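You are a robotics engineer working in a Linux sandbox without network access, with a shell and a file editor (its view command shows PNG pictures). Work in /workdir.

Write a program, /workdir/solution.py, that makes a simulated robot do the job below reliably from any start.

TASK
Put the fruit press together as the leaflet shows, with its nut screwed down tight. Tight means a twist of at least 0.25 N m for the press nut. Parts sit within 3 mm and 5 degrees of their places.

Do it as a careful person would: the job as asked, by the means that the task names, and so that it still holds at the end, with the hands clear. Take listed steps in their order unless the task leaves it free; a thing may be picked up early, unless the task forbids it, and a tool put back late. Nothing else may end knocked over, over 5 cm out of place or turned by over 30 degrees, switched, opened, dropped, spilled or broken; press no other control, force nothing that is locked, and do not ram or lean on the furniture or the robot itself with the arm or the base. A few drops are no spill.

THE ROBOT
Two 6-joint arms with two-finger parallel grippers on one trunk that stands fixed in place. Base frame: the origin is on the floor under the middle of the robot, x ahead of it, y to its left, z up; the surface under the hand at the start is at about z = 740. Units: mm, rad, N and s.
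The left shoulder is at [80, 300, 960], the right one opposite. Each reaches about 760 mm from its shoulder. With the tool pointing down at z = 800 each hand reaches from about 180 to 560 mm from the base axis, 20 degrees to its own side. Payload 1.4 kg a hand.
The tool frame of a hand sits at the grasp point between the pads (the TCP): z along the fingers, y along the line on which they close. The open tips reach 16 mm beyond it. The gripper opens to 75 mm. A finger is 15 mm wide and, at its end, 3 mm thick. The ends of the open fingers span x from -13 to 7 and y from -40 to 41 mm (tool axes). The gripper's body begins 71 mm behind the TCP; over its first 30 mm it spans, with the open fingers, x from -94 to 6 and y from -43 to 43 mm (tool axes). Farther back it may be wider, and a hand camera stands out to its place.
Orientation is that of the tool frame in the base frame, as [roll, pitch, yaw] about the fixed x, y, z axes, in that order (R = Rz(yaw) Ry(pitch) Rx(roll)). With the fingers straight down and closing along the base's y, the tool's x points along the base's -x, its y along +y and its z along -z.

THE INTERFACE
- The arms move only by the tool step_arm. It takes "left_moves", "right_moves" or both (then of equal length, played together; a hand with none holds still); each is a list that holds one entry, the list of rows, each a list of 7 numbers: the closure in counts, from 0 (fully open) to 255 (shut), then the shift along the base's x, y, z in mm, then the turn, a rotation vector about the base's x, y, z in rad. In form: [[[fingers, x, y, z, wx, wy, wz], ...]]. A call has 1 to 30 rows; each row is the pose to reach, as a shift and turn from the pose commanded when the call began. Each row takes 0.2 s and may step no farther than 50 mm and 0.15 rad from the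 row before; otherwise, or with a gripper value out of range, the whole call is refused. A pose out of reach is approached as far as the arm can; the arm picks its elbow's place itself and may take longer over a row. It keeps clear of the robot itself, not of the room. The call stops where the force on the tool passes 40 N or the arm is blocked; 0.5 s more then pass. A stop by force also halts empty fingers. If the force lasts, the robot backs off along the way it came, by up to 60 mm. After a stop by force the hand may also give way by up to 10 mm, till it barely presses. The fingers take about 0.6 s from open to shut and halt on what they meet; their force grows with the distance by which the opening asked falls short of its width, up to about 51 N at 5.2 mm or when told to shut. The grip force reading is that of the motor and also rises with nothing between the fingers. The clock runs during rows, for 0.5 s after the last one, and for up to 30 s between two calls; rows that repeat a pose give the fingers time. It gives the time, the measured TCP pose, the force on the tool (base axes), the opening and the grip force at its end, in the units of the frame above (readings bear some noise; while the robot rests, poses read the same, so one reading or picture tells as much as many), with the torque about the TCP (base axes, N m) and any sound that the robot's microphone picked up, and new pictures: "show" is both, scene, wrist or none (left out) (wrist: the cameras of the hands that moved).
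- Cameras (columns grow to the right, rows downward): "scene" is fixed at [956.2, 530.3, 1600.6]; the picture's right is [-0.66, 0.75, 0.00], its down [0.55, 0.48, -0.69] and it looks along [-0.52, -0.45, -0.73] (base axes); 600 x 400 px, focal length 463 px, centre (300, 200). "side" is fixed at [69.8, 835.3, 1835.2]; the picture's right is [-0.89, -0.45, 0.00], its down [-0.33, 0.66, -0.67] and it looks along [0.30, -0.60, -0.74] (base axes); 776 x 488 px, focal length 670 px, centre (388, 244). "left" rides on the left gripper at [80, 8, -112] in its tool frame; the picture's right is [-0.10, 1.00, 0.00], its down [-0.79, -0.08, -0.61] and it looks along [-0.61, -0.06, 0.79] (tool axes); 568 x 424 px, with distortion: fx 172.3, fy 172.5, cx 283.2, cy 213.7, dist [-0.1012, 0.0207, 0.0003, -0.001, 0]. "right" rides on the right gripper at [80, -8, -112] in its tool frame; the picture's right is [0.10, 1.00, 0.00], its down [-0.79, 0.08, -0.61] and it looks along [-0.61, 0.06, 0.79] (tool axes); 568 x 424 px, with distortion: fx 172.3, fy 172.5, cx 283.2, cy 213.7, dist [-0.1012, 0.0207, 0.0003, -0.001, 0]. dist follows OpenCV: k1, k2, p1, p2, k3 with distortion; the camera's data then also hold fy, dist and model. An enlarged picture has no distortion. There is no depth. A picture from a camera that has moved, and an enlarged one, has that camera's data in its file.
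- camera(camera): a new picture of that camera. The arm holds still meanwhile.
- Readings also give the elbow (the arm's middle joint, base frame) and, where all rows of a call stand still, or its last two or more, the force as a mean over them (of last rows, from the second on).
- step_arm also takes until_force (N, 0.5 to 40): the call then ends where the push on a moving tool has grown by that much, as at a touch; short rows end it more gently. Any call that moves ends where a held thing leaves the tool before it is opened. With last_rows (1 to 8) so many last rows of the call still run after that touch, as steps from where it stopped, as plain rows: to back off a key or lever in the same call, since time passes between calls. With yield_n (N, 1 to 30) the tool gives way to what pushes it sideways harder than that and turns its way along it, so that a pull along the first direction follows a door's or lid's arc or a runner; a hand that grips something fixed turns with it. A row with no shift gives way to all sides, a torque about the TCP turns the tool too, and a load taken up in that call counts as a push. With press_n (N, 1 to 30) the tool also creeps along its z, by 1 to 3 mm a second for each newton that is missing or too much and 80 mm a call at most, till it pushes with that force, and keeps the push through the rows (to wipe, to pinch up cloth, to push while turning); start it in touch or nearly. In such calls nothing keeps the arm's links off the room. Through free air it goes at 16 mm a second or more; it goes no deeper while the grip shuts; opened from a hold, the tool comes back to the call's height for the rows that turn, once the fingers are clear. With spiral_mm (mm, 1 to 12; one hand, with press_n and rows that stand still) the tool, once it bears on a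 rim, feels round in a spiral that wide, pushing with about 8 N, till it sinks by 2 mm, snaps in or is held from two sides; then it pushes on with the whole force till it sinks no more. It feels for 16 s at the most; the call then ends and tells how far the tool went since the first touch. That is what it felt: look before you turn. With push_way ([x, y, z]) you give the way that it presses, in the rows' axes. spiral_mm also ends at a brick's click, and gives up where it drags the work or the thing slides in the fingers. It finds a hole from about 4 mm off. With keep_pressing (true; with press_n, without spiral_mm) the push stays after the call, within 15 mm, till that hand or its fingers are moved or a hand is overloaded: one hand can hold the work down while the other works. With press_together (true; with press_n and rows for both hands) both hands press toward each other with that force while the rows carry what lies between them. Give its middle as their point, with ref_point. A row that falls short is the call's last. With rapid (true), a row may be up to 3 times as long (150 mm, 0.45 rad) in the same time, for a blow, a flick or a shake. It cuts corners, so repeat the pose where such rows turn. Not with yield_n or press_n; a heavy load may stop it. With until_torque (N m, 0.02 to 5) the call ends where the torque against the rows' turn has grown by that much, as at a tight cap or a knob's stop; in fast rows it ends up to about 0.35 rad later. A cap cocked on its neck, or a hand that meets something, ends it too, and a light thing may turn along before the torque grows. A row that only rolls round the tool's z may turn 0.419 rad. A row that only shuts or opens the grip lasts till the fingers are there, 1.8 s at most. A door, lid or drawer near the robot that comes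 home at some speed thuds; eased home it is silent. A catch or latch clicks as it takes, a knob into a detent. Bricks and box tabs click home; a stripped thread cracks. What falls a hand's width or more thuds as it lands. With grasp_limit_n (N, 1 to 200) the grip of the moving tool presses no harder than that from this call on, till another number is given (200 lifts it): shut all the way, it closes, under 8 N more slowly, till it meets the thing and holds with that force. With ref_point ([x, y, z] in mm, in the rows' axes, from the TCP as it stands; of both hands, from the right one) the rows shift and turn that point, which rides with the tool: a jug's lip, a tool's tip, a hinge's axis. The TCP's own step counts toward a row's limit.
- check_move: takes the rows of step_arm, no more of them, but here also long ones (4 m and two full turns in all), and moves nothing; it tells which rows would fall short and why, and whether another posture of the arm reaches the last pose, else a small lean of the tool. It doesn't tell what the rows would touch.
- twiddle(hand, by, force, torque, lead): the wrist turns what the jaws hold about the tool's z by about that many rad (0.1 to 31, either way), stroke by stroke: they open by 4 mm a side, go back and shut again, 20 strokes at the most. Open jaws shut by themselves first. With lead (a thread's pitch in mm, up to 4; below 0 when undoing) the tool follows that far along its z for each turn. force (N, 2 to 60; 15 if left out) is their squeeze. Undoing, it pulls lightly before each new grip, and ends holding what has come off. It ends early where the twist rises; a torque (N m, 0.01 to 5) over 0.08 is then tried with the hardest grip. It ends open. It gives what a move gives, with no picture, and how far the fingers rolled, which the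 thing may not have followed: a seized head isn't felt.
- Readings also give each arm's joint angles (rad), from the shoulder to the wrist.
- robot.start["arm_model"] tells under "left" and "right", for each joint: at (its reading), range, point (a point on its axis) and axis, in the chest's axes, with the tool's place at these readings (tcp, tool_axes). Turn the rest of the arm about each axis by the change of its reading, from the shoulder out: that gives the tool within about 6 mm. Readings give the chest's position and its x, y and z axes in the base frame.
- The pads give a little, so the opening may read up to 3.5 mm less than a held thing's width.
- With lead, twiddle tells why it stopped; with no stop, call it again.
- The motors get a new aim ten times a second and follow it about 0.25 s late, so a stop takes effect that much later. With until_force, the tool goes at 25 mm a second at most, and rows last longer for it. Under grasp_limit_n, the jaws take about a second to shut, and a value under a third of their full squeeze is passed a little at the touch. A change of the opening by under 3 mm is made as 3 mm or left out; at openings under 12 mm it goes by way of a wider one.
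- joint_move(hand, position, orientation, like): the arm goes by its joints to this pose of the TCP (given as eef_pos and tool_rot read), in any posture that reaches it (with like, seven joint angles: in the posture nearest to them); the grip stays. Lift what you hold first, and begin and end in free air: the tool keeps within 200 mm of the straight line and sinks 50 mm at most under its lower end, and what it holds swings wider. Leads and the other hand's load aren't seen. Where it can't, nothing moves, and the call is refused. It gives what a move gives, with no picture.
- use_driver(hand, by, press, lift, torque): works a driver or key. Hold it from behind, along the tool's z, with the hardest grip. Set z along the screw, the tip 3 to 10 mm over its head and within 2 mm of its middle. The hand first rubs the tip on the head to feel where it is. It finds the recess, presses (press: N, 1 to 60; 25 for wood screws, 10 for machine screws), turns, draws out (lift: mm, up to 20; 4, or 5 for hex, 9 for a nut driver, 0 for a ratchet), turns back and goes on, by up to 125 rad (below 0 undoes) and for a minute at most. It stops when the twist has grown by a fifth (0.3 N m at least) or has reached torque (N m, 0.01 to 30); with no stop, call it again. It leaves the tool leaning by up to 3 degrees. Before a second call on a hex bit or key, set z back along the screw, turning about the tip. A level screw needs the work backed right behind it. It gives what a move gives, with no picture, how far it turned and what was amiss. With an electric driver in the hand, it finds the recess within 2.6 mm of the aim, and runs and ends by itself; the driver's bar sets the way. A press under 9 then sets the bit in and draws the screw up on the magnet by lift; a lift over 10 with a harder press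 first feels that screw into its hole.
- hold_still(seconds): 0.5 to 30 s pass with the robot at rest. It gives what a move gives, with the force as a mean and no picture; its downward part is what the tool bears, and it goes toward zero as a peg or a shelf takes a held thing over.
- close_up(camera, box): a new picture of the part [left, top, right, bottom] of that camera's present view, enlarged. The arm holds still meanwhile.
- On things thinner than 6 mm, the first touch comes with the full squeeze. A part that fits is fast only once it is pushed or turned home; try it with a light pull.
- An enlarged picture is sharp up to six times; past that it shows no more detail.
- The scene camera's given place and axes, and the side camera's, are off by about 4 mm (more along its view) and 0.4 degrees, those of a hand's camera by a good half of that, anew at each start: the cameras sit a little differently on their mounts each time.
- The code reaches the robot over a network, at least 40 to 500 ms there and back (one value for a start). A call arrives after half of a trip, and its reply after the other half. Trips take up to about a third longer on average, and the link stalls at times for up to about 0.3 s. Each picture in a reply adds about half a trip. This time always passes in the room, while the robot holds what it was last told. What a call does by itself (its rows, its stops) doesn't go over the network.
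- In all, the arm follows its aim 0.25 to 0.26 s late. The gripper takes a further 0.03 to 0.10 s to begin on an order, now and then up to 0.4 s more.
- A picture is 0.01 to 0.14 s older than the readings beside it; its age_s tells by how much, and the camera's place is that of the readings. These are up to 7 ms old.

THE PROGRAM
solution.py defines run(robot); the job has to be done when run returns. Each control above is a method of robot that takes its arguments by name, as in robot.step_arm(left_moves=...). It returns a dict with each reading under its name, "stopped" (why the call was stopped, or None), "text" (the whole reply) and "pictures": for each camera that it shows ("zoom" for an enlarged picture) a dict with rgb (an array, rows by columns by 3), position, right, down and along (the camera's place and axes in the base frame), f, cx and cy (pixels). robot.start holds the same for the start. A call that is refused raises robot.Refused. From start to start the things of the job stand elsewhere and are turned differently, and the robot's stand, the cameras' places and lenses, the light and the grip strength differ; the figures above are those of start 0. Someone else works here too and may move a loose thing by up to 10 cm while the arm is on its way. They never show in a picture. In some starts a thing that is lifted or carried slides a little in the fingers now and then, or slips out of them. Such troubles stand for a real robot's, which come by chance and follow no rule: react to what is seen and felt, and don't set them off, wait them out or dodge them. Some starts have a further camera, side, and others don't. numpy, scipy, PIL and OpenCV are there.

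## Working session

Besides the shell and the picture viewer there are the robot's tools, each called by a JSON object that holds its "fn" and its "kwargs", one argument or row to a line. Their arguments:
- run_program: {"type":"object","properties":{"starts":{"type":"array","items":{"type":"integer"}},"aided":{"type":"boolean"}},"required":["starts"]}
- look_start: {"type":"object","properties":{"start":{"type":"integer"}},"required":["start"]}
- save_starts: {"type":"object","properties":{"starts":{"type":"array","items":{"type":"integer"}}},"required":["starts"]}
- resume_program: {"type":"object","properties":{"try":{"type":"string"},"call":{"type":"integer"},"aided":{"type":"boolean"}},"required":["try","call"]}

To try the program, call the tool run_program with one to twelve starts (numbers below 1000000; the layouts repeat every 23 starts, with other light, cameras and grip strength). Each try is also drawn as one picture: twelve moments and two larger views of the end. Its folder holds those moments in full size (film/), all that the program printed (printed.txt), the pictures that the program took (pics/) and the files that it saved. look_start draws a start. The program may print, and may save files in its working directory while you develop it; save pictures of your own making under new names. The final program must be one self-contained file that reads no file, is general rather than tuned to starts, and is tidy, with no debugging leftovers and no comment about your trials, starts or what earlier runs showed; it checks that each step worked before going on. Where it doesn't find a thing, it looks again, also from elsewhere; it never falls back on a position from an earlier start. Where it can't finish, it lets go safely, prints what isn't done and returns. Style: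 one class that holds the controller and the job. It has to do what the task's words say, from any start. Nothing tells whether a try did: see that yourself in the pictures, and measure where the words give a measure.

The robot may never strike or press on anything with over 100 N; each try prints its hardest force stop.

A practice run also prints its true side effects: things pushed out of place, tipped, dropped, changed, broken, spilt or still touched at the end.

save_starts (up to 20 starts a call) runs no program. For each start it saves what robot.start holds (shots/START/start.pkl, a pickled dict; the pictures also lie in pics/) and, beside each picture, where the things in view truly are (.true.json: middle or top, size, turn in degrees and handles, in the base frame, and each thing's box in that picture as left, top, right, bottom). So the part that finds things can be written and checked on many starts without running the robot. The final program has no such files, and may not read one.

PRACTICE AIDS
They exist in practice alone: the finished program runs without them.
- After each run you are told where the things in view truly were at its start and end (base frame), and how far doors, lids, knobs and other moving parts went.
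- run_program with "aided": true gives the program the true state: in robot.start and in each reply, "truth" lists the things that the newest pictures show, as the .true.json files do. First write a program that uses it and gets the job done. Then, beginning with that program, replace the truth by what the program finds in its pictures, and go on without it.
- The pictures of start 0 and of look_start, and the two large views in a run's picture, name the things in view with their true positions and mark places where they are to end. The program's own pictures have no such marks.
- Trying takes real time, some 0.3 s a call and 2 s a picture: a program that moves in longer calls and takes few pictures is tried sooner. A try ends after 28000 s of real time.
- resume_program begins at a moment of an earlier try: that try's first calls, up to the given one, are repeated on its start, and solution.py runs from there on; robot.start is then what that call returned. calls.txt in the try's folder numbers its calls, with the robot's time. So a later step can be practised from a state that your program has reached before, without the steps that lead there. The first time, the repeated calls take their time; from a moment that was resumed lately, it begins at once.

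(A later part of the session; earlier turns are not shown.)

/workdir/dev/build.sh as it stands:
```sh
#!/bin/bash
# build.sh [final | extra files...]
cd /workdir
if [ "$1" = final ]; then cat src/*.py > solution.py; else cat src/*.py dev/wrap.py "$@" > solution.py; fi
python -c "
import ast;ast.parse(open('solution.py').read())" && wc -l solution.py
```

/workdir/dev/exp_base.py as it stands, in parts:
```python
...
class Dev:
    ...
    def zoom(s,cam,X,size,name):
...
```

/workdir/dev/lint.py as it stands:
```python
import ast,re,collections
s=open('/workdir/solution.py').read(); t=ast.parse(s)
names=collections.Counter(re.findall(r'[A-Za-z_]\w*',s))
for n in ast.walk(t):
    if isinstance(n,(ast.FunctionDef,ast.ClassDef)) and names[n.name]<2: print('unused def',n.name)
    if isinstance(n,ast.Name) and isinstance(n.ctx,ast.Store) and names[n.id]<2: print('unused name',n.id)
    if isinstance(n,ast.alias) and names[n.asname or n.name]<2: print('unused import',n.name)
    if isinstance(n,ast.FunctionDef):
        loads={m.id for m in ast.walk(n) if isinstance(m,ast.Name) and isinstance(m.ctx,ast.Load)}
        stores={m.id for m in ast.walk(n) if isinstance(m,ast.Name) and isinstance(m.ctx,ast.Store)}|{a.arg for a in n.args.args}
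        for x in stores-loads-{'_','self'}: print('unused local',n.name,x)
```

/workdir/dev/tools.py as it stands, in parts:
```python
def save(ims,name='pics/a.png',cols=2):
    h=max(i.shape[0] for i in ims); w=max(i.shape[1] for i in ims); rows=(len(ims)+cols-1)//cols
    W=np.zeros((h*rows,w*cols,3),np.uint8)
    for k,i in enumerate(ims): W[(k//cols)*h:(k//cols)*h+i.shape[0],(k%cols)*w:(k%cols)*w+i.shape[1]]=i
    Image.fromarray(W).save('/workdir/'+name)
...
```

```bash
cd /workdir && grep -B14 -A12 " hunt stave" runs/045_start163/log.txt | grep -vE "\. call|fit BASE" | cut -c1-190; echo ....; grep -A60 "TROUBLE the nut slipped" runs/045_start161/log.txt | grep -vE "\. call|fit BASE" | cut -c1-190 | head -40; echo ...; grep -A200 " tighten" runs/045_start161/log.txt | grep "fit NUT" | cut -c1-150 | head -30; echo ...; grep -B8 "TROUBLE the left arm" runs/045_start166/log.txt | cut -c1-250
```

```text
 351.6   545    lower left [638.5 18.7 785.0 y18.0 t0.0] 24.00
 352.8   546     jiggle left [637.2 21.8 895.3 y107.9 t120.4] 3 3
 361.9   558     -> True
 361.9   558    leave left
 365.9   566    fit STAVE (v45 v46) sup 0.45 n 90 [0.5 0.6 -0.2 | 0.5 0.1 -0.0] [638.9 19.4 784.8 y18.0 t0.5] TRUE-EST [-4.98  1.06  0.2 ] yaw -162.0 tilt 0
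 365.9   566   hunt stave[638.9 19.4 784.8 y18.0 t0.5] [63.9 20.8 45.0 y18.0 t0.0]
 365.9   566    travel left [514.1 -2.0 989.4 y-173.8 t137.0]
 372.0   572    travel left [586.8 153.1 975.9 y108.3 t131.3]
 377.2   584    make_out stave (v47 v48 v49) True [638.5 18.5 785.5 y18.4 t0.1] truth []
 377.2   584    fit STAVE (v47 v48 v49) sup 0.69 n 200 [-0.0 0.0 0.0 | 0.0 0.0 0.0] [638.4 18.5 785.5 y18.4 t0.2] TRUE-EST [-4.55  1.61 -0.48] yaw -162.0 tilt 0
 377.2   584  === STEP 6 after call 193
 377.2   584  do_step
 377.2   584   choose (stave[554.6 -357.7 748.0 y91.3 t0.0] stave[553.6 -315.7 748.0 y91.3 t0.0] stave[552.7 -273.8 748.0 y91.3 t0.0] stave[551.7 -231.8 748.0 y91.3 t0.0] stave[550.7 -189.8 
 377.2   585    -> {stave right merit 3.40 w10/24 lean 65 pad [ 0. -6. 91.] [554.6 -357.7 748.0 y91.3 t0.0] -> [63.9 -20.8 45.0 y162.0 t0.0]}
....
 750.8  1397    TROUBLE the nut slipped out of the fingers
 750.8  1397   free_hands
 754.4  1403   audit
 754.4  1403   hunt nut[417.4 360.0 740.0 y-77.5 t0.4] [0.0 0.0 160.4 y0.0 t0.0]
 754.4  1403    travel left [396.5 294.3 1021.4 y-128.6 t159.9]
 759.4  1411    travel left [379.4 358.6 1021.4 y139.7 t159.9]
 763.6  1428    make_out nut (v105 v106 v107) True [413.1 358.3 741.7 y105.4 t1.3] truth []
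 763.6  1428    fit NUT (v105 v106 v107) sup 0.64 n 438 [0.1 -0.1 0.1 | -0.3 -0.1 0.1] [413.1 358.2 741.8 y105.5 t1.5] 
 763.6  1428   choose (nut[413.1 358.3 741.7 y105.4 t1.3]) ([0.0 0.0 160.4 y0.0 t0.0])
 763.6  1428    -> {nut left merit 4.05 w34/48 lean 35 pad [ 0.  0. 25.] [413.1 358.3 741.7 y105.4 t1.3] -> [0.0 0.0 160.4 y120.0 t0.0]}
 763.6  1428   take {nut left merit 4.05 w34/48 lean 35 pad [ 0.  0. 25.] [413.1 358.3 741.7 y105.4 t1.3] -> [0.0 0.0 160.4 y120.0 t0.0]}
 763.6  1428    travel left [410.8 365.4 812.4 y105.3 t143.8]
 774.0  1436    fit NUT (v108) sup 0.77 n 165 [-2.4 1.7 -4.5 | 1.7 0.9 -2.5] [410.7 360.0 737.1 y102.9 t0.7] 
 782.5  1448   put {nut left merit 4.05 w34/48 lean 35 pad [ 0.  0. 25.] [413.1 358.3 741.7 y105.4 t1.3] -> [0.0 0.0 160.4 y120.0 t0.0]}
 782.5  1448    travel left [513.4 -41.6 950.8 y119.9 t145.0]
 788.0  1455    examine_hold left True
 788.0  1459     fit NUT (v109 v110) sup 0.50 n 209 [-0.8 0.7 0.6 | 0.2 0.2 -0.4] [516.6 -48.9 919.7 y119.2 t0.4] 
 788.0  1459     fit NUT (v109 v110) sup 0.50 n 207 [-0.5 0.4 6.0 | -0.5 -0.1 -0.6] [516.9 -49.3 925.1 y119.0 t0.5] 
 788.0  1459     fit NUT (v109 v110) sup 0.51 n 207 [-1.0 0.6 0.9 | -0.0 -0.4 -0.9] [516.4 -49.0 920.0 y118.7 t0.7] 
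 797.9  1472    lower left [516.7 -47.5 900.4 y119.9 t0.0] 9.00
 799.3  1473     -> True
 799.3  1473    leave left
 803.1  1480    fit NUT (v111 v112) sup 0.73 n 288 [0.3 0.2 0.0 | 0.2 -0.1 -0.1] [517.1 -47.3 900.4 y119.8 t0.2] 
 803.1  1480   tighten nut[517.1 -47.3 900.4 y119.8 t0.2]
 803.1  1480    choose_crank nut[517.1 -47.3 900.4 y119.8 t0.2]
 803.1  1481     -> (right 0.60)
 803.1  1481    travel right [486.1 -9.6 979.4 y-151.1 t145.6]
 803.1  1481     park left
...
 818.0  1493    fit NUT (v113 v114) sup 0.70 n 325 [0.1 -0.1 0.5 | 0.2 0.1 -0.0] [516.9 -47.6 900.9 y120.0 t0.2] 
 827.0  1503    fit NUT (v115 v116) sup 0.72 n 285 [-0.1 -0.2 -0.5 | 0.2 0.3 2.1] [516.7 -47.8 900.4 y39.6 t0.4] 
 839.9  1516    fit NUT (v117 v118) sup 0.72 n 284 [-0.2 -0.3 -0.6 | 0.3 0.4 2.8] [516.6 -47.8 899.8 y40.3 t0.5] 
 852.7  1529    fit NUT (v119 v120) sup 0.73 n 290 [-0.2 -0.2 -1.2 | 0.3 0.4 2.8] [516.5 -47.8 898.6 y40.3 t0.5] 
 865.6  1541    fit NUT (v121 v122) sup 0.72 n 287 [-0.2 -0.1 -1.2 | 0.3 0.4 2.9] [516.5 -47.7 897.4 y40.4 t0.5] 
 878.7  1552    fit NUT (v123 v124) sup 0.72 n 293 [-0.3 -0.2 -0.8 | 0.3 0.4 3.8] [516.5 -47.8 896.6 y41.3 t0.5] 
 891.5  1564    fit NUT (v125 v126) sup 0.72 n 305 [-0.3 -0.3 -0.9 | 0.3 0.4 2.9] [516.5 -47.8 895.7 y40.4 t0.5] 
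 904.1  1577    fit NUT (v127 v128) sup 0.71 n 288 [-0.3 -0.2 -0.9 | 0.2 0.4 1.9] [516.5 -47.7 894.8 y39.4 t0.5] 
 916.9  1589    fit NUT (v129 v130) sup 0.71 n 289 [-0.3 -0.2 -1.2 | 0.3 0.4 3.6] [516.5 -47.7 893.6 y41.1 t0.5] 
 929.8  1602    fit NUT (v131 v132) sup 0.70 n 303 [-0.2 -0.1 -1.0 | 0.0 0.3 2.9] [516.5 -47.7 892.5 y40.4 t0.3] 
 942.8  1615    fit NUT (v133 v134) sup 0.71 n 294 [-0.3 -0.2 -0.9 | 0.6 0.4 3.9] [516.4 -47.8 891.6 y41.4 t0.7] 
 958.8  1633    fit NUT (v135 v136) sup 0.73 n 309 [-0.2 -0.2 -1.0 | 0.4 0.4 -2.6] [516.5 -47.7 890.6 y42.4 t0.6] 
 974.7  1651    fit NUT (v137 v138) sup 0.72 n 289 [-0.2 -0.3 -0.7 | 0.1 0.3 1.6] [516.5 -47.8 889.9 y39.1 t0.3] 
 993.5  1675    fit NUT (v139 v140) sup 0.68 n 337 [-0.1 -0.2 -1.0 | -0.2 0.1 0.7] [516.6 -47.7 888.8 y90.7 t0.3] 
1006.6  1691    fit NUT (v141 v142) sup 0.68 n 339 [0.1 0.0 0.2 | -0.0 0.0 -0.2] [516.8 -47.6 889.0 y89.8 t0.0] 
...
  68.2   208  === STEP 0 after call 31
  68.2   208  do_step
  68.2   208   choose (strainer[196.0 422.9 748.0 y37.8 t0.0]) ([-115.4 0.0 45.0 y0.0 t0.0])
  68.2   209    -> {strainer left merit 3.70 w3/17 lean -20 pad [ 0.  0. 31.] [196.0 422.9 748.0 y37.8 t0.0] -> [-115.4 0.0 45.0 y-0.0 t0.0]}
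  68.2   209   take {strainer left merit 3.70 w3/17 lean -20 pad [ 0.  0. 31.] [196.0 422.9 748.0 y37.8 t0.0] -> [-115.4 0.0 45.0 y-0.0 t0.0]}
  68.2   209    travel left [196.7 422.0 828.6 y127.8 t160.0]
  95.7   225     ROBOT step_arm None ["left hand out of reach, approached as far as the arm can: row 26 (row 26: the arm would meet the robot's body; short by 6.0 mm and 0.017 rad)"]
  95.7   225     . call 32 l 26 miss [3.7  0.63 0.3 ] F [-0.3 -1.3  1.9] open 16.5
  95.7   225     TROUBLE the left arm was stopped: out of reach
```

```bash
cd /workdir && dev/build.sh final && python dev/lint.py; awk 'length>120' solution.py | wc -l; cp solution.py final_v2.py; grep -nE "open\(|pickle|truth|print\(|import " solution.py; sed -n 1,24p solution.py
```

```text
2080 solution.py
unused def __init__
0
6:from contextlib import suppress
7:from dataclasses import make_dataclass
8:from functools import cache
9:from itertools import product
10:from operator import itemgetter
11:from types import SimpleNamespace
13:import cv2
14:import numpy as np
15:from scipy.optimize import linear_sum_assignment
16:from scipy.spatial.transform import Rotation
2004:                print(f'the nut stands a twist of {borne / 1000:.2f} N m')
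2054:                print(f'{trouble}; trying again')
2067:            print(trouble)
2069:        print(f'not done: {undone}' if undone else 'the press is put together')
"""Assembles the fruit press as its leaflet shows and screws its nut down tight.

Every part is found by fitting its model to the edges in the pictures. The bolted base is the landmark against which
the arms and cameras are calibrated. Lengths are in mm, angles in rad, poses are 4 x 4 matrices in the base frame.
"""
from contextlib import suppress
from dataclasses import make_dataclass
from functools import cache
from itertools import product
from operator import itemgetter
from types import SimpleNamespace

import cv2
import numpy as np
from scipy.optimize import linear_sum_assignment
from scipy.spatial.transform import Rotation

BENCH_Z = 740.0
UP = np.array([0.0, 0.0, 1.0])
HALF_TURNS = np.array([np.diag(signs) for signs in ((1, 1, 1), (1, -1, -1), (-1, 1, -1), (-1, -1, 1))])  # none, x, y, z
by_score = itemgetter(0)


# ---------------------------------------------------------------------------------------------------- geometry
```

{"fn": "run_program", "kwargs": {
  "starts": [173,174,175,176,177,178,179,180,181,182,183,184],
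  "aided": false
}}

```text
start 173: the program ran to its end; ended at 895 s after 554 calls; force stops 0; side effects: none; picture: runs/046_start173/film.png
truly, at the start (base frame, mm): oak stave middle [509.0, 307.0, 798.0], turned -89.0 degrees; oak stave middle [510.0, 265.0, 798.0], turned -89.0 degrees; oak stave middle [511.0, 223.0, 798.0], turned -89.0 degrees; oak stave middle [511.0, 181.0, 798.0], turned -89.0 degrees; oak stave middle [512.0, 139.0, 798.0], turned -89.0 degrees; oak stave middle [527.0, -209.0, 798.0], turned -98.0 degrees; oak stave middle [522.0, -250.0, 798.0], turned -98.0 degrees; oak stave middle [516.0, -292.0, 798.0], turned -98.0 degrees; oak stave middle [510.0, -334.0, 798.0], turned -98.0 degrees; oak stave middle [505.0, -375.0, 798.0], turned -98.0 degrees; steel hoop middle [660.0, 284.0, 751.0], turned -100.0 degrees; half plate middle [377.0, -245.0, 761.0], turned -95.0 degrees; press block middle [651.0, -243.0, 773.0], turned -91.0 degrees; half plate middle [394.0, -399.0, 761.0], turned -118.0 degrees; press block middle [644.0, -338.0, 773.0], turned -93.0 degrees; thrust collar middle [384.0, 94.0, 748.0], turned -81.0 degrees
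truly, at the end (base frame, mm): oak stave middle [456.0, -71.0, 835.0], turned -162.0 degrees; oak stave middle [520.0, 17.0, 835.0], turned -90.0 degrees; oak stave middle [456.0, -30.0, 835.0], turned 163.0 degrees; oak stave middle [560.0, 4.0, 835.0], turned -126.0 degrees; oak stave middle [584.0, -29.0, 835.0], turned -162.0 degrees; oak stave middle [481.0, -104.0, 835.0], turned -126.0 degrees; oak stave middle [480.0, 4.0, 835.0], turned -54.0 degrees; oak stave middle [520.0, -117.0, 835.0], turned -90.0 degrees; oak stave middle [560.0, -104.0, 835.0], turned -54.0 degrees; oak stave middle [584.0, -70.0, 835.0], turned -18.0 degrees; steel hoop middle [521.0, -50.0, 876.0], turned -105.0 degrees; half plate middle [491.0, -49.0, 806.0], turned 90.0 degrees; press block middle [520.0, -75.0, 840.0], turned -90.0 degrees; half plate middle [549.0, -50.0, 806.0], turned -90.0 degrees; press block middle [519.0, -25.0, 840.0], turned -89.0 degrees; thrust collar middle [521.0, -50.0, 881.0], turned -50.0 degrees
the nut stands a twist of 0.71 N m
the press is put together

start 174: the program ran to its end; ended at 1029 s after 584 calls; force stops 0; side effects: none; picture: runs/046_start174/film.png
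truly, at the start (base frame, mm): oak stave middle [522.0, 278.0, 798.0], turned -93.0 degrees; oak stave middle [520.0, 236.0, 798.0], turned -93.0 degrees; oak stave middle [517.0, 194.0, 798.0], turned -93.0 degrees; oak stave middle [515.0, 152.0, 798.0], turned -93.0 degrees; oak stave middle [512.0, 110.0, 798.0], turned -93.0 degrees; oak stave middle [502.0, -236.0, 798.0], turned -93.0 degrees; oak stave middle [500.0, -278.0, 798.0], turned -93.0 degrees; oak stave middle [497.0, -320.0, 798.0], turned -93.0 degrees; oak stave middle [495.0, -361.0, 798.0], turned -93.0 degrees; oak stave middle [493.0, -403.0, 798.0], turned -93.0 degrees; steel hoop middle [738.0, 265.0, 751.0], turned -64.0 degrees; half plate middle [395.0, -190.0, 761.0], turned -69.0 degrees; press block middle [627.0, -209.0, 773.0], turned -127.0 degrees; half plate middle [403.0, -336.0, 761.0], turned -74.0 degrees; press block middle [607.0, -283.0, 773.0], turned -91.0 degrees; thrust collar middle [373.0, 1.0, 748.0], turned -83.0 degrees
truly, at the end (base frame, mm): oak stave middle [560.0, 4.0, 835.0], turned -125.0 degrees; oak stave middle [456.0, -71.0, 835.0], turned -162.0 degrees; oak stave middle [456.0, -30.0, 835.0], turned 162.0 degrees; oak stave middle [520.0, 16.0, 835.0], turned -90.0 degrees; oak stave middle [481.0, 4.0, 835.0], turned -54.0 degrees; oak stave middle [481.0, -104.0, 835.0], turned -126.0 degrees; oak stave middle [520.0, -116.0, 835.0], turned -90.0 degrees; oak stave middle [560.0, -104.0, 835.0], turned -54.0 degrees; oak stave middle [584.0, -70.0, 835.0], turned -18.0 degrees; oak stave middle [584.0, -29.0, 835.0], turned 18.0 degrees; steel hoop middle [520.0, -51.0, 877.0], turned -23.0 degrees; half plate middle [550.0, -49.0, 806.0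], turned -90.0 degrees; press block middle [522.0, -75.0, 840.0], turned -90.0 degrees; half plate middle [491.0, -49.0, 806.0], turned 90.0 degrees; press block middle [519.0, -24.0, 840.0], turned -90.0 degrees; thrust collar middle [521.0, -51.0, 881.0], turned -54.0 degrees
the nut stands a twist of 0.74 N m
the press is put together

start 175: the program ran to its end; ended at 1010 s after 625 calls; force stops 0; side effects: none; picture: runs/046_start175/film.png
truly, at the start (base frame, mm): oak stave middle [530.0, 324.0, 798.0], turned -89.0 degrees; oak stave middle [530.0, 282.0, 798.0], turned -89.0 degrees; oak stave middle [531.0, 240.0, 798.0], turned -89.0 degrees; oak stave middle [532.0, 198.0, 798.0], turned -89.0 degrees; oak stave middle [533.0, 156.0, 798.0], turned -89.0 degrees; oak stave middle [548.0, -156.0, 798.0], turned -85.0 degrees; oak stave middle [551.0, -197.0, 798.0], turned -85.0 degrees; oak stave middle [554.0, -239.0, 798.0], turned -85.0 degrees; oak stave middle [558.0, -281.0, 798.0], turned -85.0 degrees; oak stave middle [561.0, -323.0, 798.0], turned -85.0 degrees; steel hoop middle [731.0, 331.0, 751.0], turned -82.0 degrees; half plate middle [443.0, -80.0, 761.0], turned -94.0 degrees; press block middle [671.0, -199.0, 773.0], turned -101.0 degrees; half plate middle [443.0, -290.0, 761.0], turned -84.0 degrees; press block middle [674.0, -251.0, 773.0], turned -91.0 degrees; thrust collar middle [427.0, 177.0, 748.0], turned -84.0 degrees
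truly, at the end (base frame, mm): oak stave middle [531.0, -54.0, 835.0], turned -125.0 degrees; oak stave middle [531.0, 54.0, 835.0], turned -54.0 degrees; oak stave middle [570.0, 67.0, 835.0], turned -90.0 degrees; oak stave middle [609.0, 54.0, 835.0], turned -126.0 degrees; oak stave middle [634.0, 21.0, 835.0], turned -162.0 degrees; oak stave middle [506.0, -20.0, 835.0], turned 18.0 degrees; oak stave middle [506.0, 21.0, 835.0], turned -18.0 degrees; oak stave middle [570.0, -67.0, 835.0], turned -90.0 degrees; oak stave middle [610.0, -54.0, 835.0], turned -54.0 degrees; oak stave middle [634.0, -21.0, 835.0], turned -18.0 degrees; steel hoop middle [569.0, -1.0, 877.0], turned -92.0 degrees; half plate middle [601.0, 1.0, 806.0], turned -90.0 degrees; press block middle [570.0, -26.0, 840.0], turned -90.0 degrees; half plate middle [541.0, 0.0, 806.0], turned 90.0 degrees; press block middle [569.0, 25.0, 840.0], turned -90.0 degrees; thrust collar middle [570.0, -1.0, 881.0], turned -41.0 degrees
the half plate slipped out of the fingers; trying again
the nut stands a twist of 1.11 N m
the press is put together

start 176: the program ran to its end; ended at 1110 s after 595 calls; force stops 0; side effects: none; picture: runs/046_start176/film.png
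truly, at the start (base frame, mm): oak stave middle [510.0, 299.0, 798.0], turned -90.0 degrees; oak stave middle [510.0, 257.0, 798.0], turned -90.0 degrees; oak stave middle [510.0, 215.0, 798.0], turned -90.0 degrees; oak stave middle [510.0, 173.0, 798.0], turned -90.0 degrees; oak stave middle [510.0, 131.0, 798.0], turned -90.0 degrees; oak stave middle [486.0, -274.0, 798.0], turned -86.0 degrees; oak stave middle [488.0, -316.0, 798.0], turned -86.0 degrees; oak stave middle [491.0, -358.0, 798.0], turned -86.0 degrees; oak stave middle [494.0, -400.0, 798.0], turned -86.0 degrees; oak stave middle [496.0, -442.0, 798.0], turned -86.0 degrees; steel hoop middle [739.0, 265.0, 751.0], turned -100.0 degrees; half plate middle [401.0, -245.0, 761.0], turned -83.0 degrees; press block middle [534.0, -204.0, 773.0], turned -116.0 degrees; half plate middle [384.0, -407.0, 761.0], turned -95.0 degrees; press block middle [637.0, -249.0, 773.0], turned -96.0 degrees; thrust collar middle [379.0, 125.0, 748.0], turned -73.0 degrees
truly, at the end (base frame, mm): oak stave middle [456.0, -71.0, 835.0], turned -162.0 degrees; oak stave middle [584.0, -30.0, 835.0], turned -162.0 degrees; oak stave middle [560.0, 4.0, 835.0], turned -126.0 degrees; oak stave middle [480.0, -104.0, 835.0], turned -126.0 degrees; oak stave middle [457.0, -29.0, 835.0], turned 162.0 degrees; oak stave middle [481.0, 4.0, 835.0], turned -55.0 degrees; oak stave middle [520.0, 17.0, 835.0], turned -90.0 degrees; oak stave middle [520.0, -117.0, 835.0], turned -90.0 degrees; oak stave middle [560.0, -104.0, 835.0], turned -54.0 degrees; oak stave middle [584.0, -70.0, 835.0], turned -18.0 degrees; steel hoop middle [521.0, -50.0, 876.0], turned -109.0 degrees; half plate middle [551.0, -51.0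, 806.0], turned -90.0 degrees; press block middle [519.0, -76.0, 840.0], turned -90.0 degrees; half plate middle [491.0, -50.0, 806.0], turned 90.0 degrees; press block middle [520.0, -24.0, 840.0], turned -90.0 degrees; thrust collar middle [521.0, -51.0, 881.0], turned -38.0 degrees
the nut stands a twist of 0.99 N m
the press is put together

start 177: the program ran to its end; ended at 1080 s after 689 calls; force stops 0; side effects: none; picture: runs/046_start177/film.png
truly, at the start (base frame, mm): oak stave middle [512.0, 258.0, 798.0], turned -88.0 degrees; oak stave middle [514.0, 216.0, 798.0], turned -88.0 degrees; oak stave middle [516.0, 174.0, 798.0], turned -88.0 degrees; oak stave middle [518.0, 132.0, 798.0], turned -88.0 degrees; oak stave middle [520.0, 90.0, 798.0], turned -88.0 degrees; oak stave middle [494.0, -237.0, 798.0], turned -80.0 degrees; oak stave middle [502.0, -278.0, 798.0], turned -80.0 degrees; oak stave middle [509.0, -319.0, 798.0], turned -80.0 degrees; oak stave middle [517.0, -361.0, 798.0], turned -80.0 degrees; oak stave middle [524.0, -402.0, 798.0], turned -80.0 degrees; steel hoop middle [711.0, 284.0, 751.0], turned -65.0 degrees; half plate middle [391.0, -111.0, 761.0], turned -89.0 degrees; press block middle [629.0, -181.0, 773.0], turned -93.0 degrees; half plate middle [400.0, -384.0, 761.0], turned -79.0 degrees; press block middle [618.0, -295.0, 773.0], turned -90.0 degrees; thrust collar middle [398.0, 7.0, 748.0], turned -85.0 degrees
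truly, at the end (base frame, mm): oak stave middle [456.0, -71.0, 835.0], turned -162.0 degrees; oak stave middle [456.0, -30.0, 835.0], turned 162.0 degrees; oak stave middle [481.0, -104.0, 835.0], turned -126.0 degrees; oak stave middle [559.0, 3.0, 835.0], turned -126.0 degrees; oak stave middle [584.0, -70.0, 835.0], turned -18.0 degrees; oak stave middle [584.0, -29.0, 835.0], turned -162.0 degrees; oak stave middle [480.0, 4.0, 835.0], turned -54.0 degrees; oak stave middle [520.0, 17.0, 835.0], turned -90.0 degrees; oak stave middle [520.0, -117.0, 835.0], turned -90.0 degrees; oak stave middle [560.0, -104.0, 835.0], turned -54.0 degrees; steel hoop middle [521.0, -49.0, 877.0], turned -105.0 degrees; half plate middle [549.0, -49.0, 806.0], turned -90.0 degrees; press block middle [520.0, -75.0, 840.0], turned -90.0 degrees; half plate middle [491.0, -51.0, 806.0], turned 90.0 degrees; press block middle [519.0, -25.0, 840.0], turned -90.0 degrees; thrust collar middle [521.0, -51.0, 881.0], turned -98.0 degrees
the nut stands a twist of 1.08 N m
the press is put together

start 178: the program ran to its end; ended at 879 s after 584 calls; force stops 0; side effects: none; picture: runs/046_start178/film.png
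truly, at the start (base frame, mm): oak stave middle [516.0, 270.0, 798.0], turned -89.0 degrees; oak stave middle [516.0, 228.0, 798.0], turned -89.0 degrees; oak stave middle [517.0, 186.0, 798.0], turned -89.0 degrees; oak stave middle [517.0, 144.0, 798.0], turned -89.0 degrees; oak stave middle [518.0, 102.0, 798.0], turned -89.0 degrees; oak stave middle [496.0, -259.0, 798.0], turned -85.0 degrees; oak stave middle [499.0, -301.0, 798.0], turned -85.0 degrees; oak stave middle [503.0, -342.0, 798.0], turned -85.0 degrees; oak stave middle [506.0, -384.0, 798.0], turned -85.0 degrees; oak stave middle [510.0, -426.0, 798.0], turned -85.0 degrees; steel hoop middle [691.0, 266.0, 751.0], turned -72.0 degrees; half plate middle [391.0, -137.0, 761.0], turned -80.0 degrees; press block middle [601.0, -174.0, 773.0], turned -104.0 degrees; half plate middle [368.0, -366.0, 761.0], turned -91.0 degrees; press block middle [602.0, -365.0, 773.0], turned -120.0 degrees; thrust collar middle [371.0, 115.0, 748.0], turned -79.0 degrees
truly, at the end (base frame, mm): oak stave middle [584.0, -30.0, 835.0], turned -162.0 degrees; oak stave middle [456.0, -70.0, 835.0], turned -162.0 degrees; oak stave middle [559.0, 4.0, 835.0], turned -126.0 degrees; oak stave middle [481.0, -104.0, 835.0], turned -126.0 degrees; oak stave middle [456.0, -29.0, 835.0], turned 162.0 degrees; oak stave middle [481.0, 4.0, 835.0], turned -54.0 degrees; oak stave middle [520.0, 17.0, 835.0], turned -90.0 degrees; oak stave middle [520.0, -117.0, 835.0], turned -90.0 degrees; oak stave middle [560.0, -104.0, 835.0], turned -54.0 degrees; oak stave middle [584.0, -70.0, 835.0], turned -18.0 degrees; steel hoop middle [520.0, -51.0, 877.0], turned -127.0 degrees; half plate middle [550.0, -49.0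, 806.0], turned -90.0 degrees; press block middle [521.0, -76.0, 840.0], turned -90.0 degrees; half plate middle [491.0, -50.0, 806.0], turned 90.0 degrees; press block middle [521.0, -24.0, 840.0], turned -90.0 degrees; thrust collar middle [520.0, -51.0, 881.0], turned -21.0 degrees
the half plate slipped out of the fingers; trying again
the hoop slipped out of the fingers; trying again
the nut stands a twist of 0.86 N m
the press is put together

start 179: the program ran to its end; ended at 976 s after 612 calls; force stops 0; side effects: none; picture: runs/046_start179/film.png
truly, at the start (base frame, mm): oak stave middle [518.0, 302.0, 798.0], turned -94.0 degrees; oak stave middle [515.0, 260.0, 798.0], turned -94.0 degrees; oak stave middle [512.0, 218.0, 798.0], turned -94.0 degrees; oak stave middle [509.0, 176.0, 798.0], turned -94.0 degrees; oak stave middle [507.0, 134.0, 798.0], turned -94.0 degrees; oak stave middle [529.0, -168.0, 798.0], turned -98.0 degrees; oak stave middle [523.0, -210.0, 798.0], turned -98.0 degrees; oak stave middle [517.0, -251.0, 798.0], turned -98.0 degrees; oak stave middle [511.0, -293.0, 798.0], turned -98.0 degrees; oak stave middle [505.0, -334.0, 798.0], turned -98.0 degrees; steel hoop middle [681.0, 290.0, 751.0], turned -67.0 degrees; half plate middle [408.0, -252.0, 761.0], turned -109.0 degrees; press block middle [619.0, -146.0, 773.0], turned -93.0 degrees; half plate middle [411.0, -430.0, 761.0], turned -99.0 degrees; press block middle [648.0, -239.0, 773.0], turned -77.0 degrees; thrust collar middle [398.0, 47.0, 748.0], turned -95.0 degrees
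truly, at the end (base frame, mm): oak stave middle [456.0, -71.0, 835.0], turned -161.0 degrees; oak stave middle [520.0, 17.0, 835.0], turned -90.0 degrees; oak stave middle [560.0, 4.0, 835.0], turned -126.0 degrees; oak stave middle [481.0, -104.0, 835.0], turned -126.0 degrees; oak stave middle [456.0, -30.0, 835.0], turned 162.0 degrees; oak stave middle [520.0, -117.0, 835.0], turned -90.0 degrees; oak stave middle [481.0, 4.0, 835.0], turned -54.0 degrees; oak stave middle [560.0, -104.0, 835.0], turned -54.0 degrees; oak stave middle [584.0, -70.0, 835.0], turned -18.0 degrees; oak stave middle [584.0, -29.0, 835.0], turned -162.0 degrees; steel hoop middle [520.0, -51.0, 876.0], turned -66.0 degrees; half plate middle [551.0, -50.0, 806.0], turned -90.0 degrees; press block middle [520.0, -75.0, 840.0], turned -90.0 degrees; half plate middle [491.0, -49.0, 806.0], turned 90.0 degrees; press block middle [522.0, -23.0, 840.0], turned -90.0 degrees; thrust collar middle [521.0, -50.0, 881.0], turned -65.0 degrees
the nut slipped out of the fingers; trying again
the nut stands a twist of 1.06 N m
the press is put together

start 180: the program ran to its end; ended at 894 s after 583 calls; force stops 0; side effects: none; picture: runs/046_start180/film.png
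truly, at the start (base frame, mm): oak stave middle [524.0, 326.0, 798.0], turned -90.0 degrees; oak stave middle [524.0, 284.0, 798.0], turned -90.0 degrees; oak stave middle [524.0, 242.0, 798.0], turned -90.0 degrees; oak stave middle [524.0, 200.0, 798.0], turned -90.0 degrees; oak stave middle [524.0, 158.0, 798.0], turned -90.0 degrees; oak stave middle [513.0, -250.0, 798.0], turned -95.0 degrees; oak stave middle [510.0, -292.0, 798.0], turned -95.0 degrees; oak stave middle [506.0, -334.0, 798.0], turned -95.0 degrees; oak stave middle [503.0, -376.0, 798.0], turned -95.0 degrees; oak stave middle [500.0, -418.0, 798.0], turned -95.0 degrees; steel hoop middle [713.0, 275.0, 751.0], turned -84.0 degrees; half plate middle [412.0, -253.0, 761.0], turned -75.0 degrees; press block middle [604.0, -265.0, 773.0], turned -94.0 degrees; half plate middle [415.0, -435.0, 761.0], turned -91.0 degrees; press block middle [625.0, -340.0, 773.0], turned -108.0 degrees; thrust collar middle [382.0, 26.0, 748.0], turned -100.0 degrees
truly, at the end (base frame, mm): oak stave middle [520.0, 17.0, 835.0], turned -90.0 degrees; oak stave middle [584.0, -30.0, 835.0], turned -162.0 degrees; oak stave middle [457.0, -70.0, 835.0], turned -162.0 degrees; oak stave middle [560.0, 4.0, 835.0], turned -126.0 degrees; oak stave middle [457.0, -29.0, 835.0], turned 162.0 degrees; oak stave middle [481.0, -104.0, 835.0], turned -126.0 degrees; oak stave middle [481.0, 4.0, 835.0], turned -54.0 degrees; oak stave middle [520.0, -117.0, 835.0], turned -90.0 degrees; oak stave middle [559.0, -104.0, 835.0], turned -54.0 degrees; oak stave middle [584.0, -70.0, 835.0], turned -18.0 degrees; steel hoop middle [522.0, -50.0, 877.0], turned -67.0 degrees; half plate middle [491.0, -49.0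, 806.0], turned 90.0 degrees; press block middle [520.0, -75.0, 840.0], turned -90.0 degrees; half plate middle [549.0, -49.0, 806.0], turned -90.0 degrees; press block middle [520.0, -24.0, 840.0], turned -90.0 degrees; thrust collar middle [521.0, -50.0, 881.0], turned -70.0 degrees
the nut stands a twist of 0.97 N m
the press is put together

start 181: the program ran to its end; ended at 1075 s after 606 calls; force stops 0; side effects: none; picture: runs/046_start181/film.png
truly, at the start (base frame, mm): oak stave middle [510.0, 338.0, 798.0], turned -93.0 degrees; oak stave middle [508.0, 296.0, 798.0], turned -93.0 degrees; oak stave middle [506.0, 254.0, 798.0], turned -93.0 degrees; oak stave middle [504.0, 212.0, 798.0], turned -93.0 degrees; oak stave middle [502.0, 170.0, 798.0], turned -93.0 degrees; oak stave middle [494.0, -257.0, 798.0], turned -84.0 degrees; oak stave middle [499.0, -299.0, 798.0], turned -84.0 degrees; oak stave middle [503.0, -340.0, 798.0], turned -84.0 degrees; oak stave middle [508.0, -382.0, 798.0], turned -84.0 degrees; oak stave middle [512.0, -424.0, 798.0], turned -84.0 degrees; steel hoop middle [693.0, 256.0, 751.0], turned -117.0 degrees; half plate middle [407.0, -208.0, 761.0], turned -78.0 degrees; press block middle [616.0, -168.0, 773.0], turned -118.0 degrees; half plate middle [377.0, -397.0, 761.0], turned -92.0 degrees; press block middle [694.0, -316.0, 773.0], turned -90.0 degrees; thrust collar middle [392.0, 86.0, 748.0], turned -104.0 degrees
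truly, at the end (base frame, mm): oak stave middle [457.0, -71.0, 835.0], turned -162.0 degrees; oak stave middle [456.0, -29.0, 835.0], turned 162.0 degrees; oak stave middle [481.0, -104.0, 835.0], turned -126.0 degrees; oak stave middle [560.0, 4.0, 835.0], turned -126.0 degrees; oak stave middle [584.0, -29.0, 835.0], turned -162.0 degrees; oak stave middle [480.0, 4.0, 835.0], turned -54.0 degrees; oak stave middle [520.0, -117.0, 835.0], turned -90.0 degrees; oak stave middle [520.0, 17.0, 835.0], turned -90.0 degrees; oak stave middle [560.0, -104.0, 835.0], turned -54.0 degrees; oak stave middle [584.0, -71.0, 835.0], turned -18.0 degrees; steel hoop middle [521.0, -50.0, 877.0], turned -168.0 degrees; half plate middle [549.0, -51.0, 806.0], turned -90.0 degrees; press block middle [520.0, -76.0, 840.0], turned -90.0 degrees; half plate middle [491.0, -51.0, 806.0], turned 90.0 degrees; press block middle [521.0, -24.0, 840.0], turned -90.0 degrees; thrust collar middle [521.0, -51.0, 881.0], turned -74.0 degrees
the fingers do not get around the half plate; trying again
the hoop slipped out of the fingers; trying again
the nut stands a twist of 0.77 N m
the press is put together

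start 182: the program ran to its end; ended at 817 s after 556 calls; force stops 0; side effects: none; picture: runs/046_start182/film.png
truly, at the start (base frame, mm): oak stave middle [509.0, 327.0, 798.0], turned -91.0 degrees; oak stave middle [508.0, 285.0, 798.0], turned -91.0 degrees; oak stave middle [508.0, 243.0, 798.0], turned -91.0 degrees; oak stave middle [507.0, 201.0, 798.0], turned -91.0 degrees; oak stave middle [506.0, 159.0, 798.0], turned -91.0 degrees; oak stave middle [507.0, -246.0, 798.0], turned -89.0 degrees; oak stave middle [507.0, -288.0, 798.0], turned -89.0 degrees; oak stave middle [508.0, -330.0, 798.0], turned -89.0 degrees; oak stave middle [508.0, -372.0, 798.0], turned -89.0 degrees; oak stave middle [509.0, -414.0, 798.0], turned -89.0 degrees; steel hoop middle [646.0, 313.0, 751.0], turned -85.0 degrees; half plate middle [391.0, -162.0, 761.0], turned -100.0 degrees; press block middle [598.0, -208.0, 773.0], turned -85.0 degrees; half plate middle [412.0, -310.0, 761.0], turned -77.0 degrees; press block middle [638.0, -333.0, 773.0], turned -117.0 degrees; thrust collar middle [389.0, 137.0, 748.0], turned -80.0 degrees
truly, at the end (base frame, mm): oak stave middle [456.0, -71.0, 835.0], turned -162.0 degrees; oak stave middle [520.0, 17.0, 835.0], turned -90.0 degrees; oak stave middle [481.0, 4.0, 835.0], turned -54.0 degrees; oak stave middle [560.0, 4.0, 835.0], turned -127.0 degrees; oak stave middle [584.0, -29.0, 835.0], turned -162.0 degrees; oak stave middle [457.0, -29.0, 835.0], turned -18.0 degrees; oak stave middle [481.0, -104.0, 835.0], turned -125.0 degrees; oak stave middle [520.0, -117.0, 835.0], turned -90.0 degrees; oak stave middle [560.0, -104.0, 835.0], turned -54.0 degrees; oak stave middle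 [584.0, -70.0, 835.0], turned -18.0 degrees; steel hoop middle [521.0, -51.0, 876.0], turned -99.0 degrees; half plate middle [549.0, -51.0, 806.0], turned -90.0 degrees; press block middle [521.0, -24.0, 840.0], turned -90.0 degrees; half plate middle [491.0, -51.0, 806.0], turned 90.0 degrees; press block middle [520.0, -77.0, 840.0], turned -90.0 degrees; thrust collar middle [520.0, -51.0, 881.0], turned -50.0 degrees
the nut stands a twist of 0.81 N m
the press is put together

start 183: the program ran to its end; ended at 849 s after 578 calls; force stops 0; side effects: none; picture: runs/046_start183/film.png
truly, at the start (base frame, mm): oak stave middle [483.0, 265.0, 798.0], turned -91.0 degrees; oak stave middle [482.0, 223.0, 798.0], turned -91.0 degrees; oak stave middle [481.0, 181.0, 798.0], turned -91.0 degrees; oak stave middle [481.0, 139.0, 798.0], turned -91.0 degrees; oak stave middle [480.0, 97.0, 798.0], turned -91.0 degrees; oak stave middle [499.0, -199.0, 798.0], turned -83.0 degrees; oak stave middle [503.0, -241.0, 798.0], turned -83.0 degrees; oak stave middle [508.0, -282.0, 798.0], turned -83.0 degrees; oak stave middle [513.0, -324.0, 798.0], turned -83.0 degrees; oak stave middle [518.0, -366.0, 798.0], turned -83.0 degrees; steel hoop middle [643.0, 269.0, 751.0], turned -115.0 degrees; half plate middle [384.0, -122.0, 761.0], turned -108.0 degrees; press block middle [624.0, -227.0, 773.0], turned -111.0 degrees; half plate middle [405.0, -284.0, 761.0], turned -108.0 degrees; press block middle [653.0, -317.0, 773.0], turned -103.0 degrees; thrust collar middle [393.0, 19.0, 748.0], turned -107.0 degrees
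truly, at the end (base frame, mm): oak stave middle [456.0, -71.0, 835.0], turned -161.0 degrees; oak stave middle [560.0, 4.0, 835.0], turned -126.0 degrees; oak stave middle [481.0, -104.0, 835.0], turned -126.0 degrees; oak stave middle [456.0, -30.0, 835.0], turned 162.0 degrees; oak stave middle [584.0, -71.0, 835.0], turned -18.0 degrees; oak stave middle [480.0, 4.0, 835.0], turned -54.0 degrees; oak stave middle [520.0, 17.0, 835.0], turned -90.0 degrees; oak stave middle [520.0, -117.0, 835.0], turned -90.0 degrees; oak stave middle [560.0, -104.0, 835.0], turned -54.0 degrees; oak stave middle [584.0, -29.0, 835.0], turned 18.0 degrees; steel hoop middle [520.0, -50.0, 876.0], turned -123.0 degrees; half plate middle [490.0, -49.0, 806.0], turned 89.0 degrees; press block middle [520.0, -24.0, 840.0], turned -90.0 degrees; half plate middle [551.0, -50.0, 806.0], turned -90.0 degrees; press block middle [521.0, -75.0, 840.0], turned -91.0 degrees; thrust collar middle [521.0, -51.0, 881.0], turned -91.0 degrees
the nut stands a twist of 0.81 N m
the press is put together

start 184: the program ran to its end; ended at 943 s after 586 calls; force stops 0; side effects: none; picture: runs/046_start184/film.png
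truly, at the start (base frame, mm): oak stave middle [504.0, 329.0, 798.0], turned -90.0 degrees; oak stave middle [504.0, 287.0, 798.0], turned -90.0 degrees; oak stave middle [504.0, 245.0, 798.0], turned -90.0 degrees; oak stave middle [504.0, 203.0, 798.0], turned -90.0 degrees; oak stave middle [504.0, 161.0, 798.0], turned -90.0 degrees; oak stave middle [530.0, -174.0, 798.0], turned -96.0 degrees; oak stave middle [526.0, -216.0, 798.0], turned -96.0 degrees; oak stave middle [522.0, -257.0, 798.0], turned -96.0 degrees; oak stave middle [518.0, -299.0, 798.0], turned -96.0 degrees; oak stave middle [513.0, -341.0, 798.0], turned -96.0 degrees; steel hoop middle [645.0, 303.0, 751.0], turned -83.0 degrees; half plate middle [390.0, -110.0, 761.0], turned -117.0 degrees; press block middle [621.0, -247.0, 773.0], turned -86.0 degrees; half plate middle [375.0, -368.0, 761.0], turned -88.0 degrees; press block middle [625.0, -346.0, 773.0], turned -74.0 degrees; thrust collar middle [372.0, 59.0, 748.0], turned -102.0 degrees
truly, at the end (base frame, mm): oak stave middle [584.0, -29.0, 835.0], turned -162.0 degrees; oak stave middle [456.0, -71.0, 835.0], turned -162.0 degrees; oak stave middle [456.0, -29.0, 835.0], turned 162.0 degrees; oak stave middle [481.0, -104.0, 835.0], turned -126.0 degrees; oak stave middle [559.0, 4.0, 835.0], turned -126.0 degrees; oak stave middle [481.0, 4.0, 835.0], turned -55.0 degrees; oak stave middle [520.0, 17.0, 835.0], turned -90.0 degrees; oak stave middle [520.0, -117.0, 835.0], turned -90.0 degrees; oak stave middle [560.0, -104.0, 835.0], turned -54.0 degrees; oak stave middle [584.0, -70.0, 835.0], turned -18.0 degrees; steel hoop middle [520.0, -50.0, 876.0], turned -78.0 degrees; half plate middle [551.0, -50.0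, 806.0], turned -90.0 degrees; press block middle [522.0, -75.0, 840.0], turned -90.0 degrees; half plate middle [491.0, -50.0, 806.0], turned 90.0 degrees; press block middle [520.0, -24.0, 840.0], turned -89.0 degrees; thrust collar middle [520.0, -51.0, 881.0], turned -84.0 degrees
the nut stands a twist of 0.86 N m
the press is put together
```

```bash
cd /workdir && python dev/spout.py pics/m040.png 046_start173:520:-50:0 046_start174:520:-50:0 046_start175:570:0:0 046_start176:520:-50:0 046_start177:520:-50:0 046_start178:520:-50:0 046_start179:520:-50:0 046_start180:520:-50:0 046_start181:520:-50:0 046_start182:520:-50:0 046_start183:520:-50:0 046_start184:520:-50:0 && python - <<'E'
import glob,json,os,numpy as np
from PIL import Image,ImageDraw
ims=[]
for s in range(173,185):
    fs=sorted(glob.glob(f'runs/046_start{s}/pics/*zoom.png'),key=lambda f:int(os.path.basename(f).split('_')[0]))
    im=Image.open(fs[-2]).convert('RGB').resize((360,240),Image.LANCZOS).point(lambda v:255*(v/255)**.8); ImageDraw.Draw(im).text((2,2),str(s),fill=(255,255,0)); ims.append(im)
W=Image.new('RGB',(1440,720+480))
for i,k in enumerate(ims): W.paste(k,(360*(i%4),240*(i//4)))
W.paste(Image.open('pics/m040.png'),(0,720)); W.save('pics/m041.png')
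E
```

```text
(no output)
```

View /workdir/pics/m041.png

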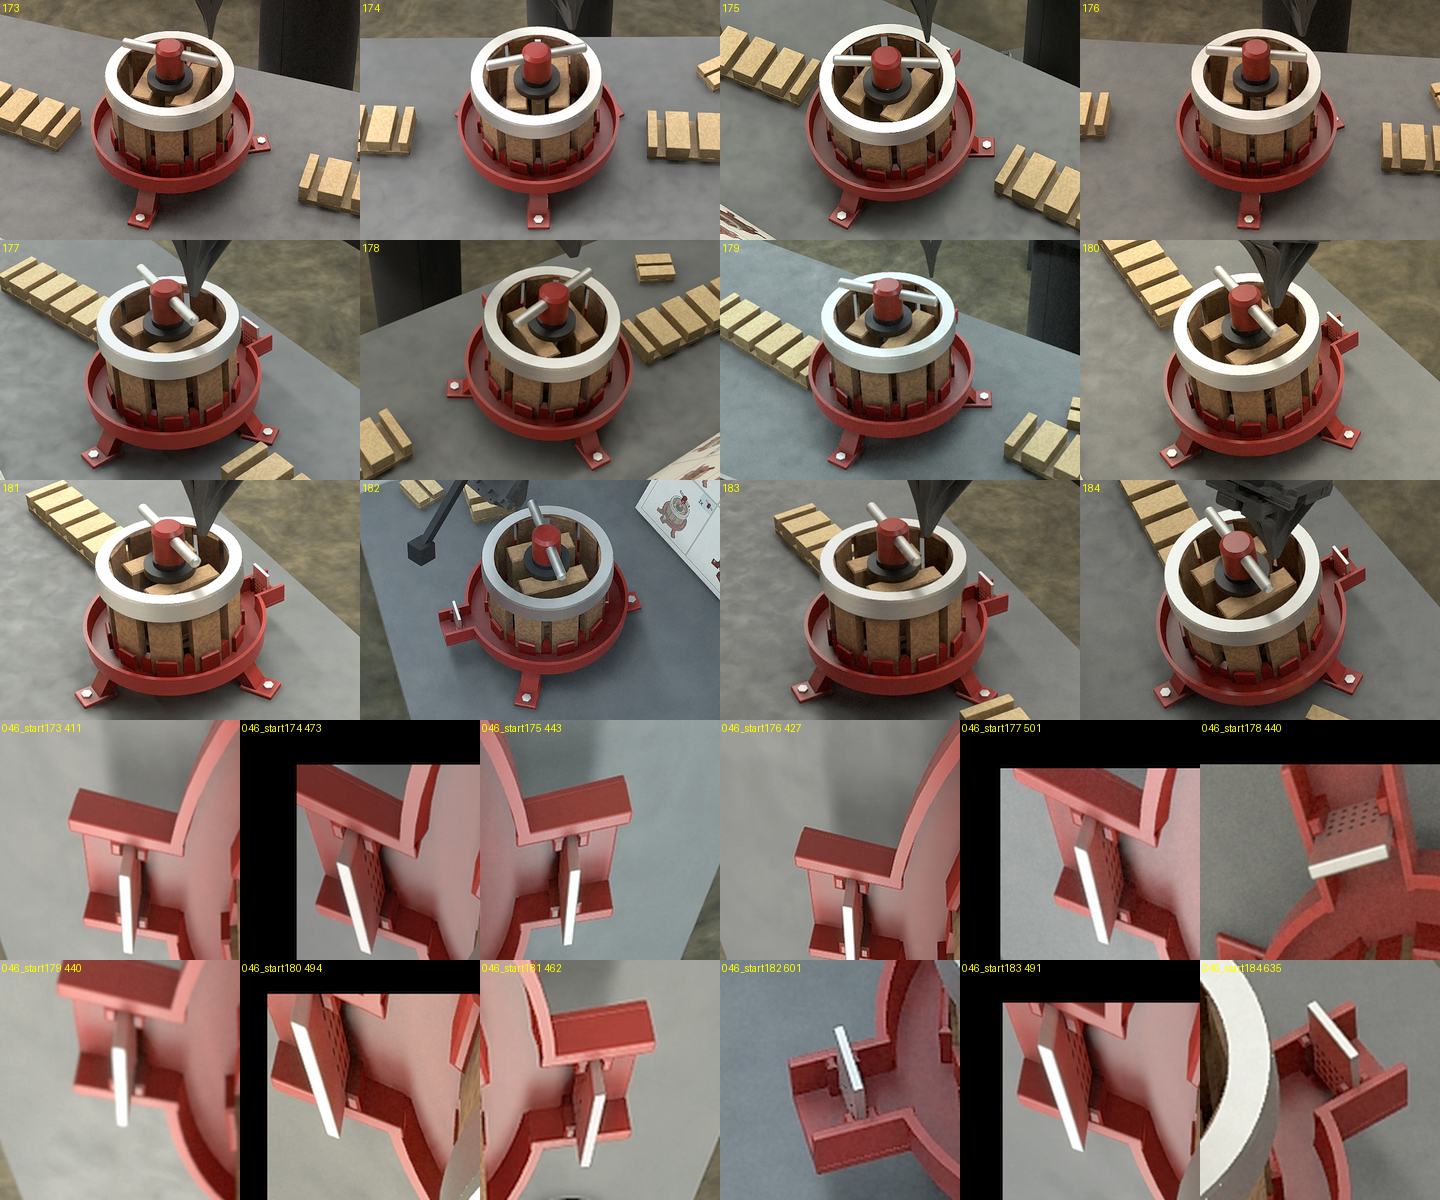

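```bash
cd /workdir && cmp solution.py final_v2.py && cmp solution.py runs/046_start181/solution.py && echo same; cat runs/046_start181/printed.txt; sed -n 48,84p runs/046_start181/calls.txt | cut -c1-130
```

```text
same
the fingers do not get around the half plate; trying again
the hoop slipped out of the fingers; trying again
the nut stands a twist of 0.77 N m
the press is put together
48 124.9 s step_arm
49 126.4 s step_arm
50 128.0 s step_arm
51 129.1 s step_arm
52 130.3 s step_arm
53 131.9 s step_arm
54 132.2 s close_up
55 132.9 s close_up
56 138.6 s step_arm
57 138.9 s close_up
58 140.4 s step_arm
59 141.9 s step_arm
60 142.9 s step_arm
61 143.9 s step_arm
62 144.9 s step_arm
63 145.9 s step_arm
64 146.9 s step_arm
65 148.0 s step_arm
66 149.4 s step_arm
67 151.1 s step_arm
68 158.1 s step_arm
69 160.3 s step_arm
70 164.4 s step_arm
71 164.7 s close_up
72 168.9 s step_arm
73 169.2 s close_up
74 169.8 s close_up
75 183.9 s step_arm
76 184.2 s close_up
77 185.9 s step_arm
78 187.3 s step_arm
79 188.3 s step_arm
80 189.8 s step_arm
81 191.5 s step_arm
82 198.2 s step_arm
83 198.6 s close_up
84 199.2 s close_up
```

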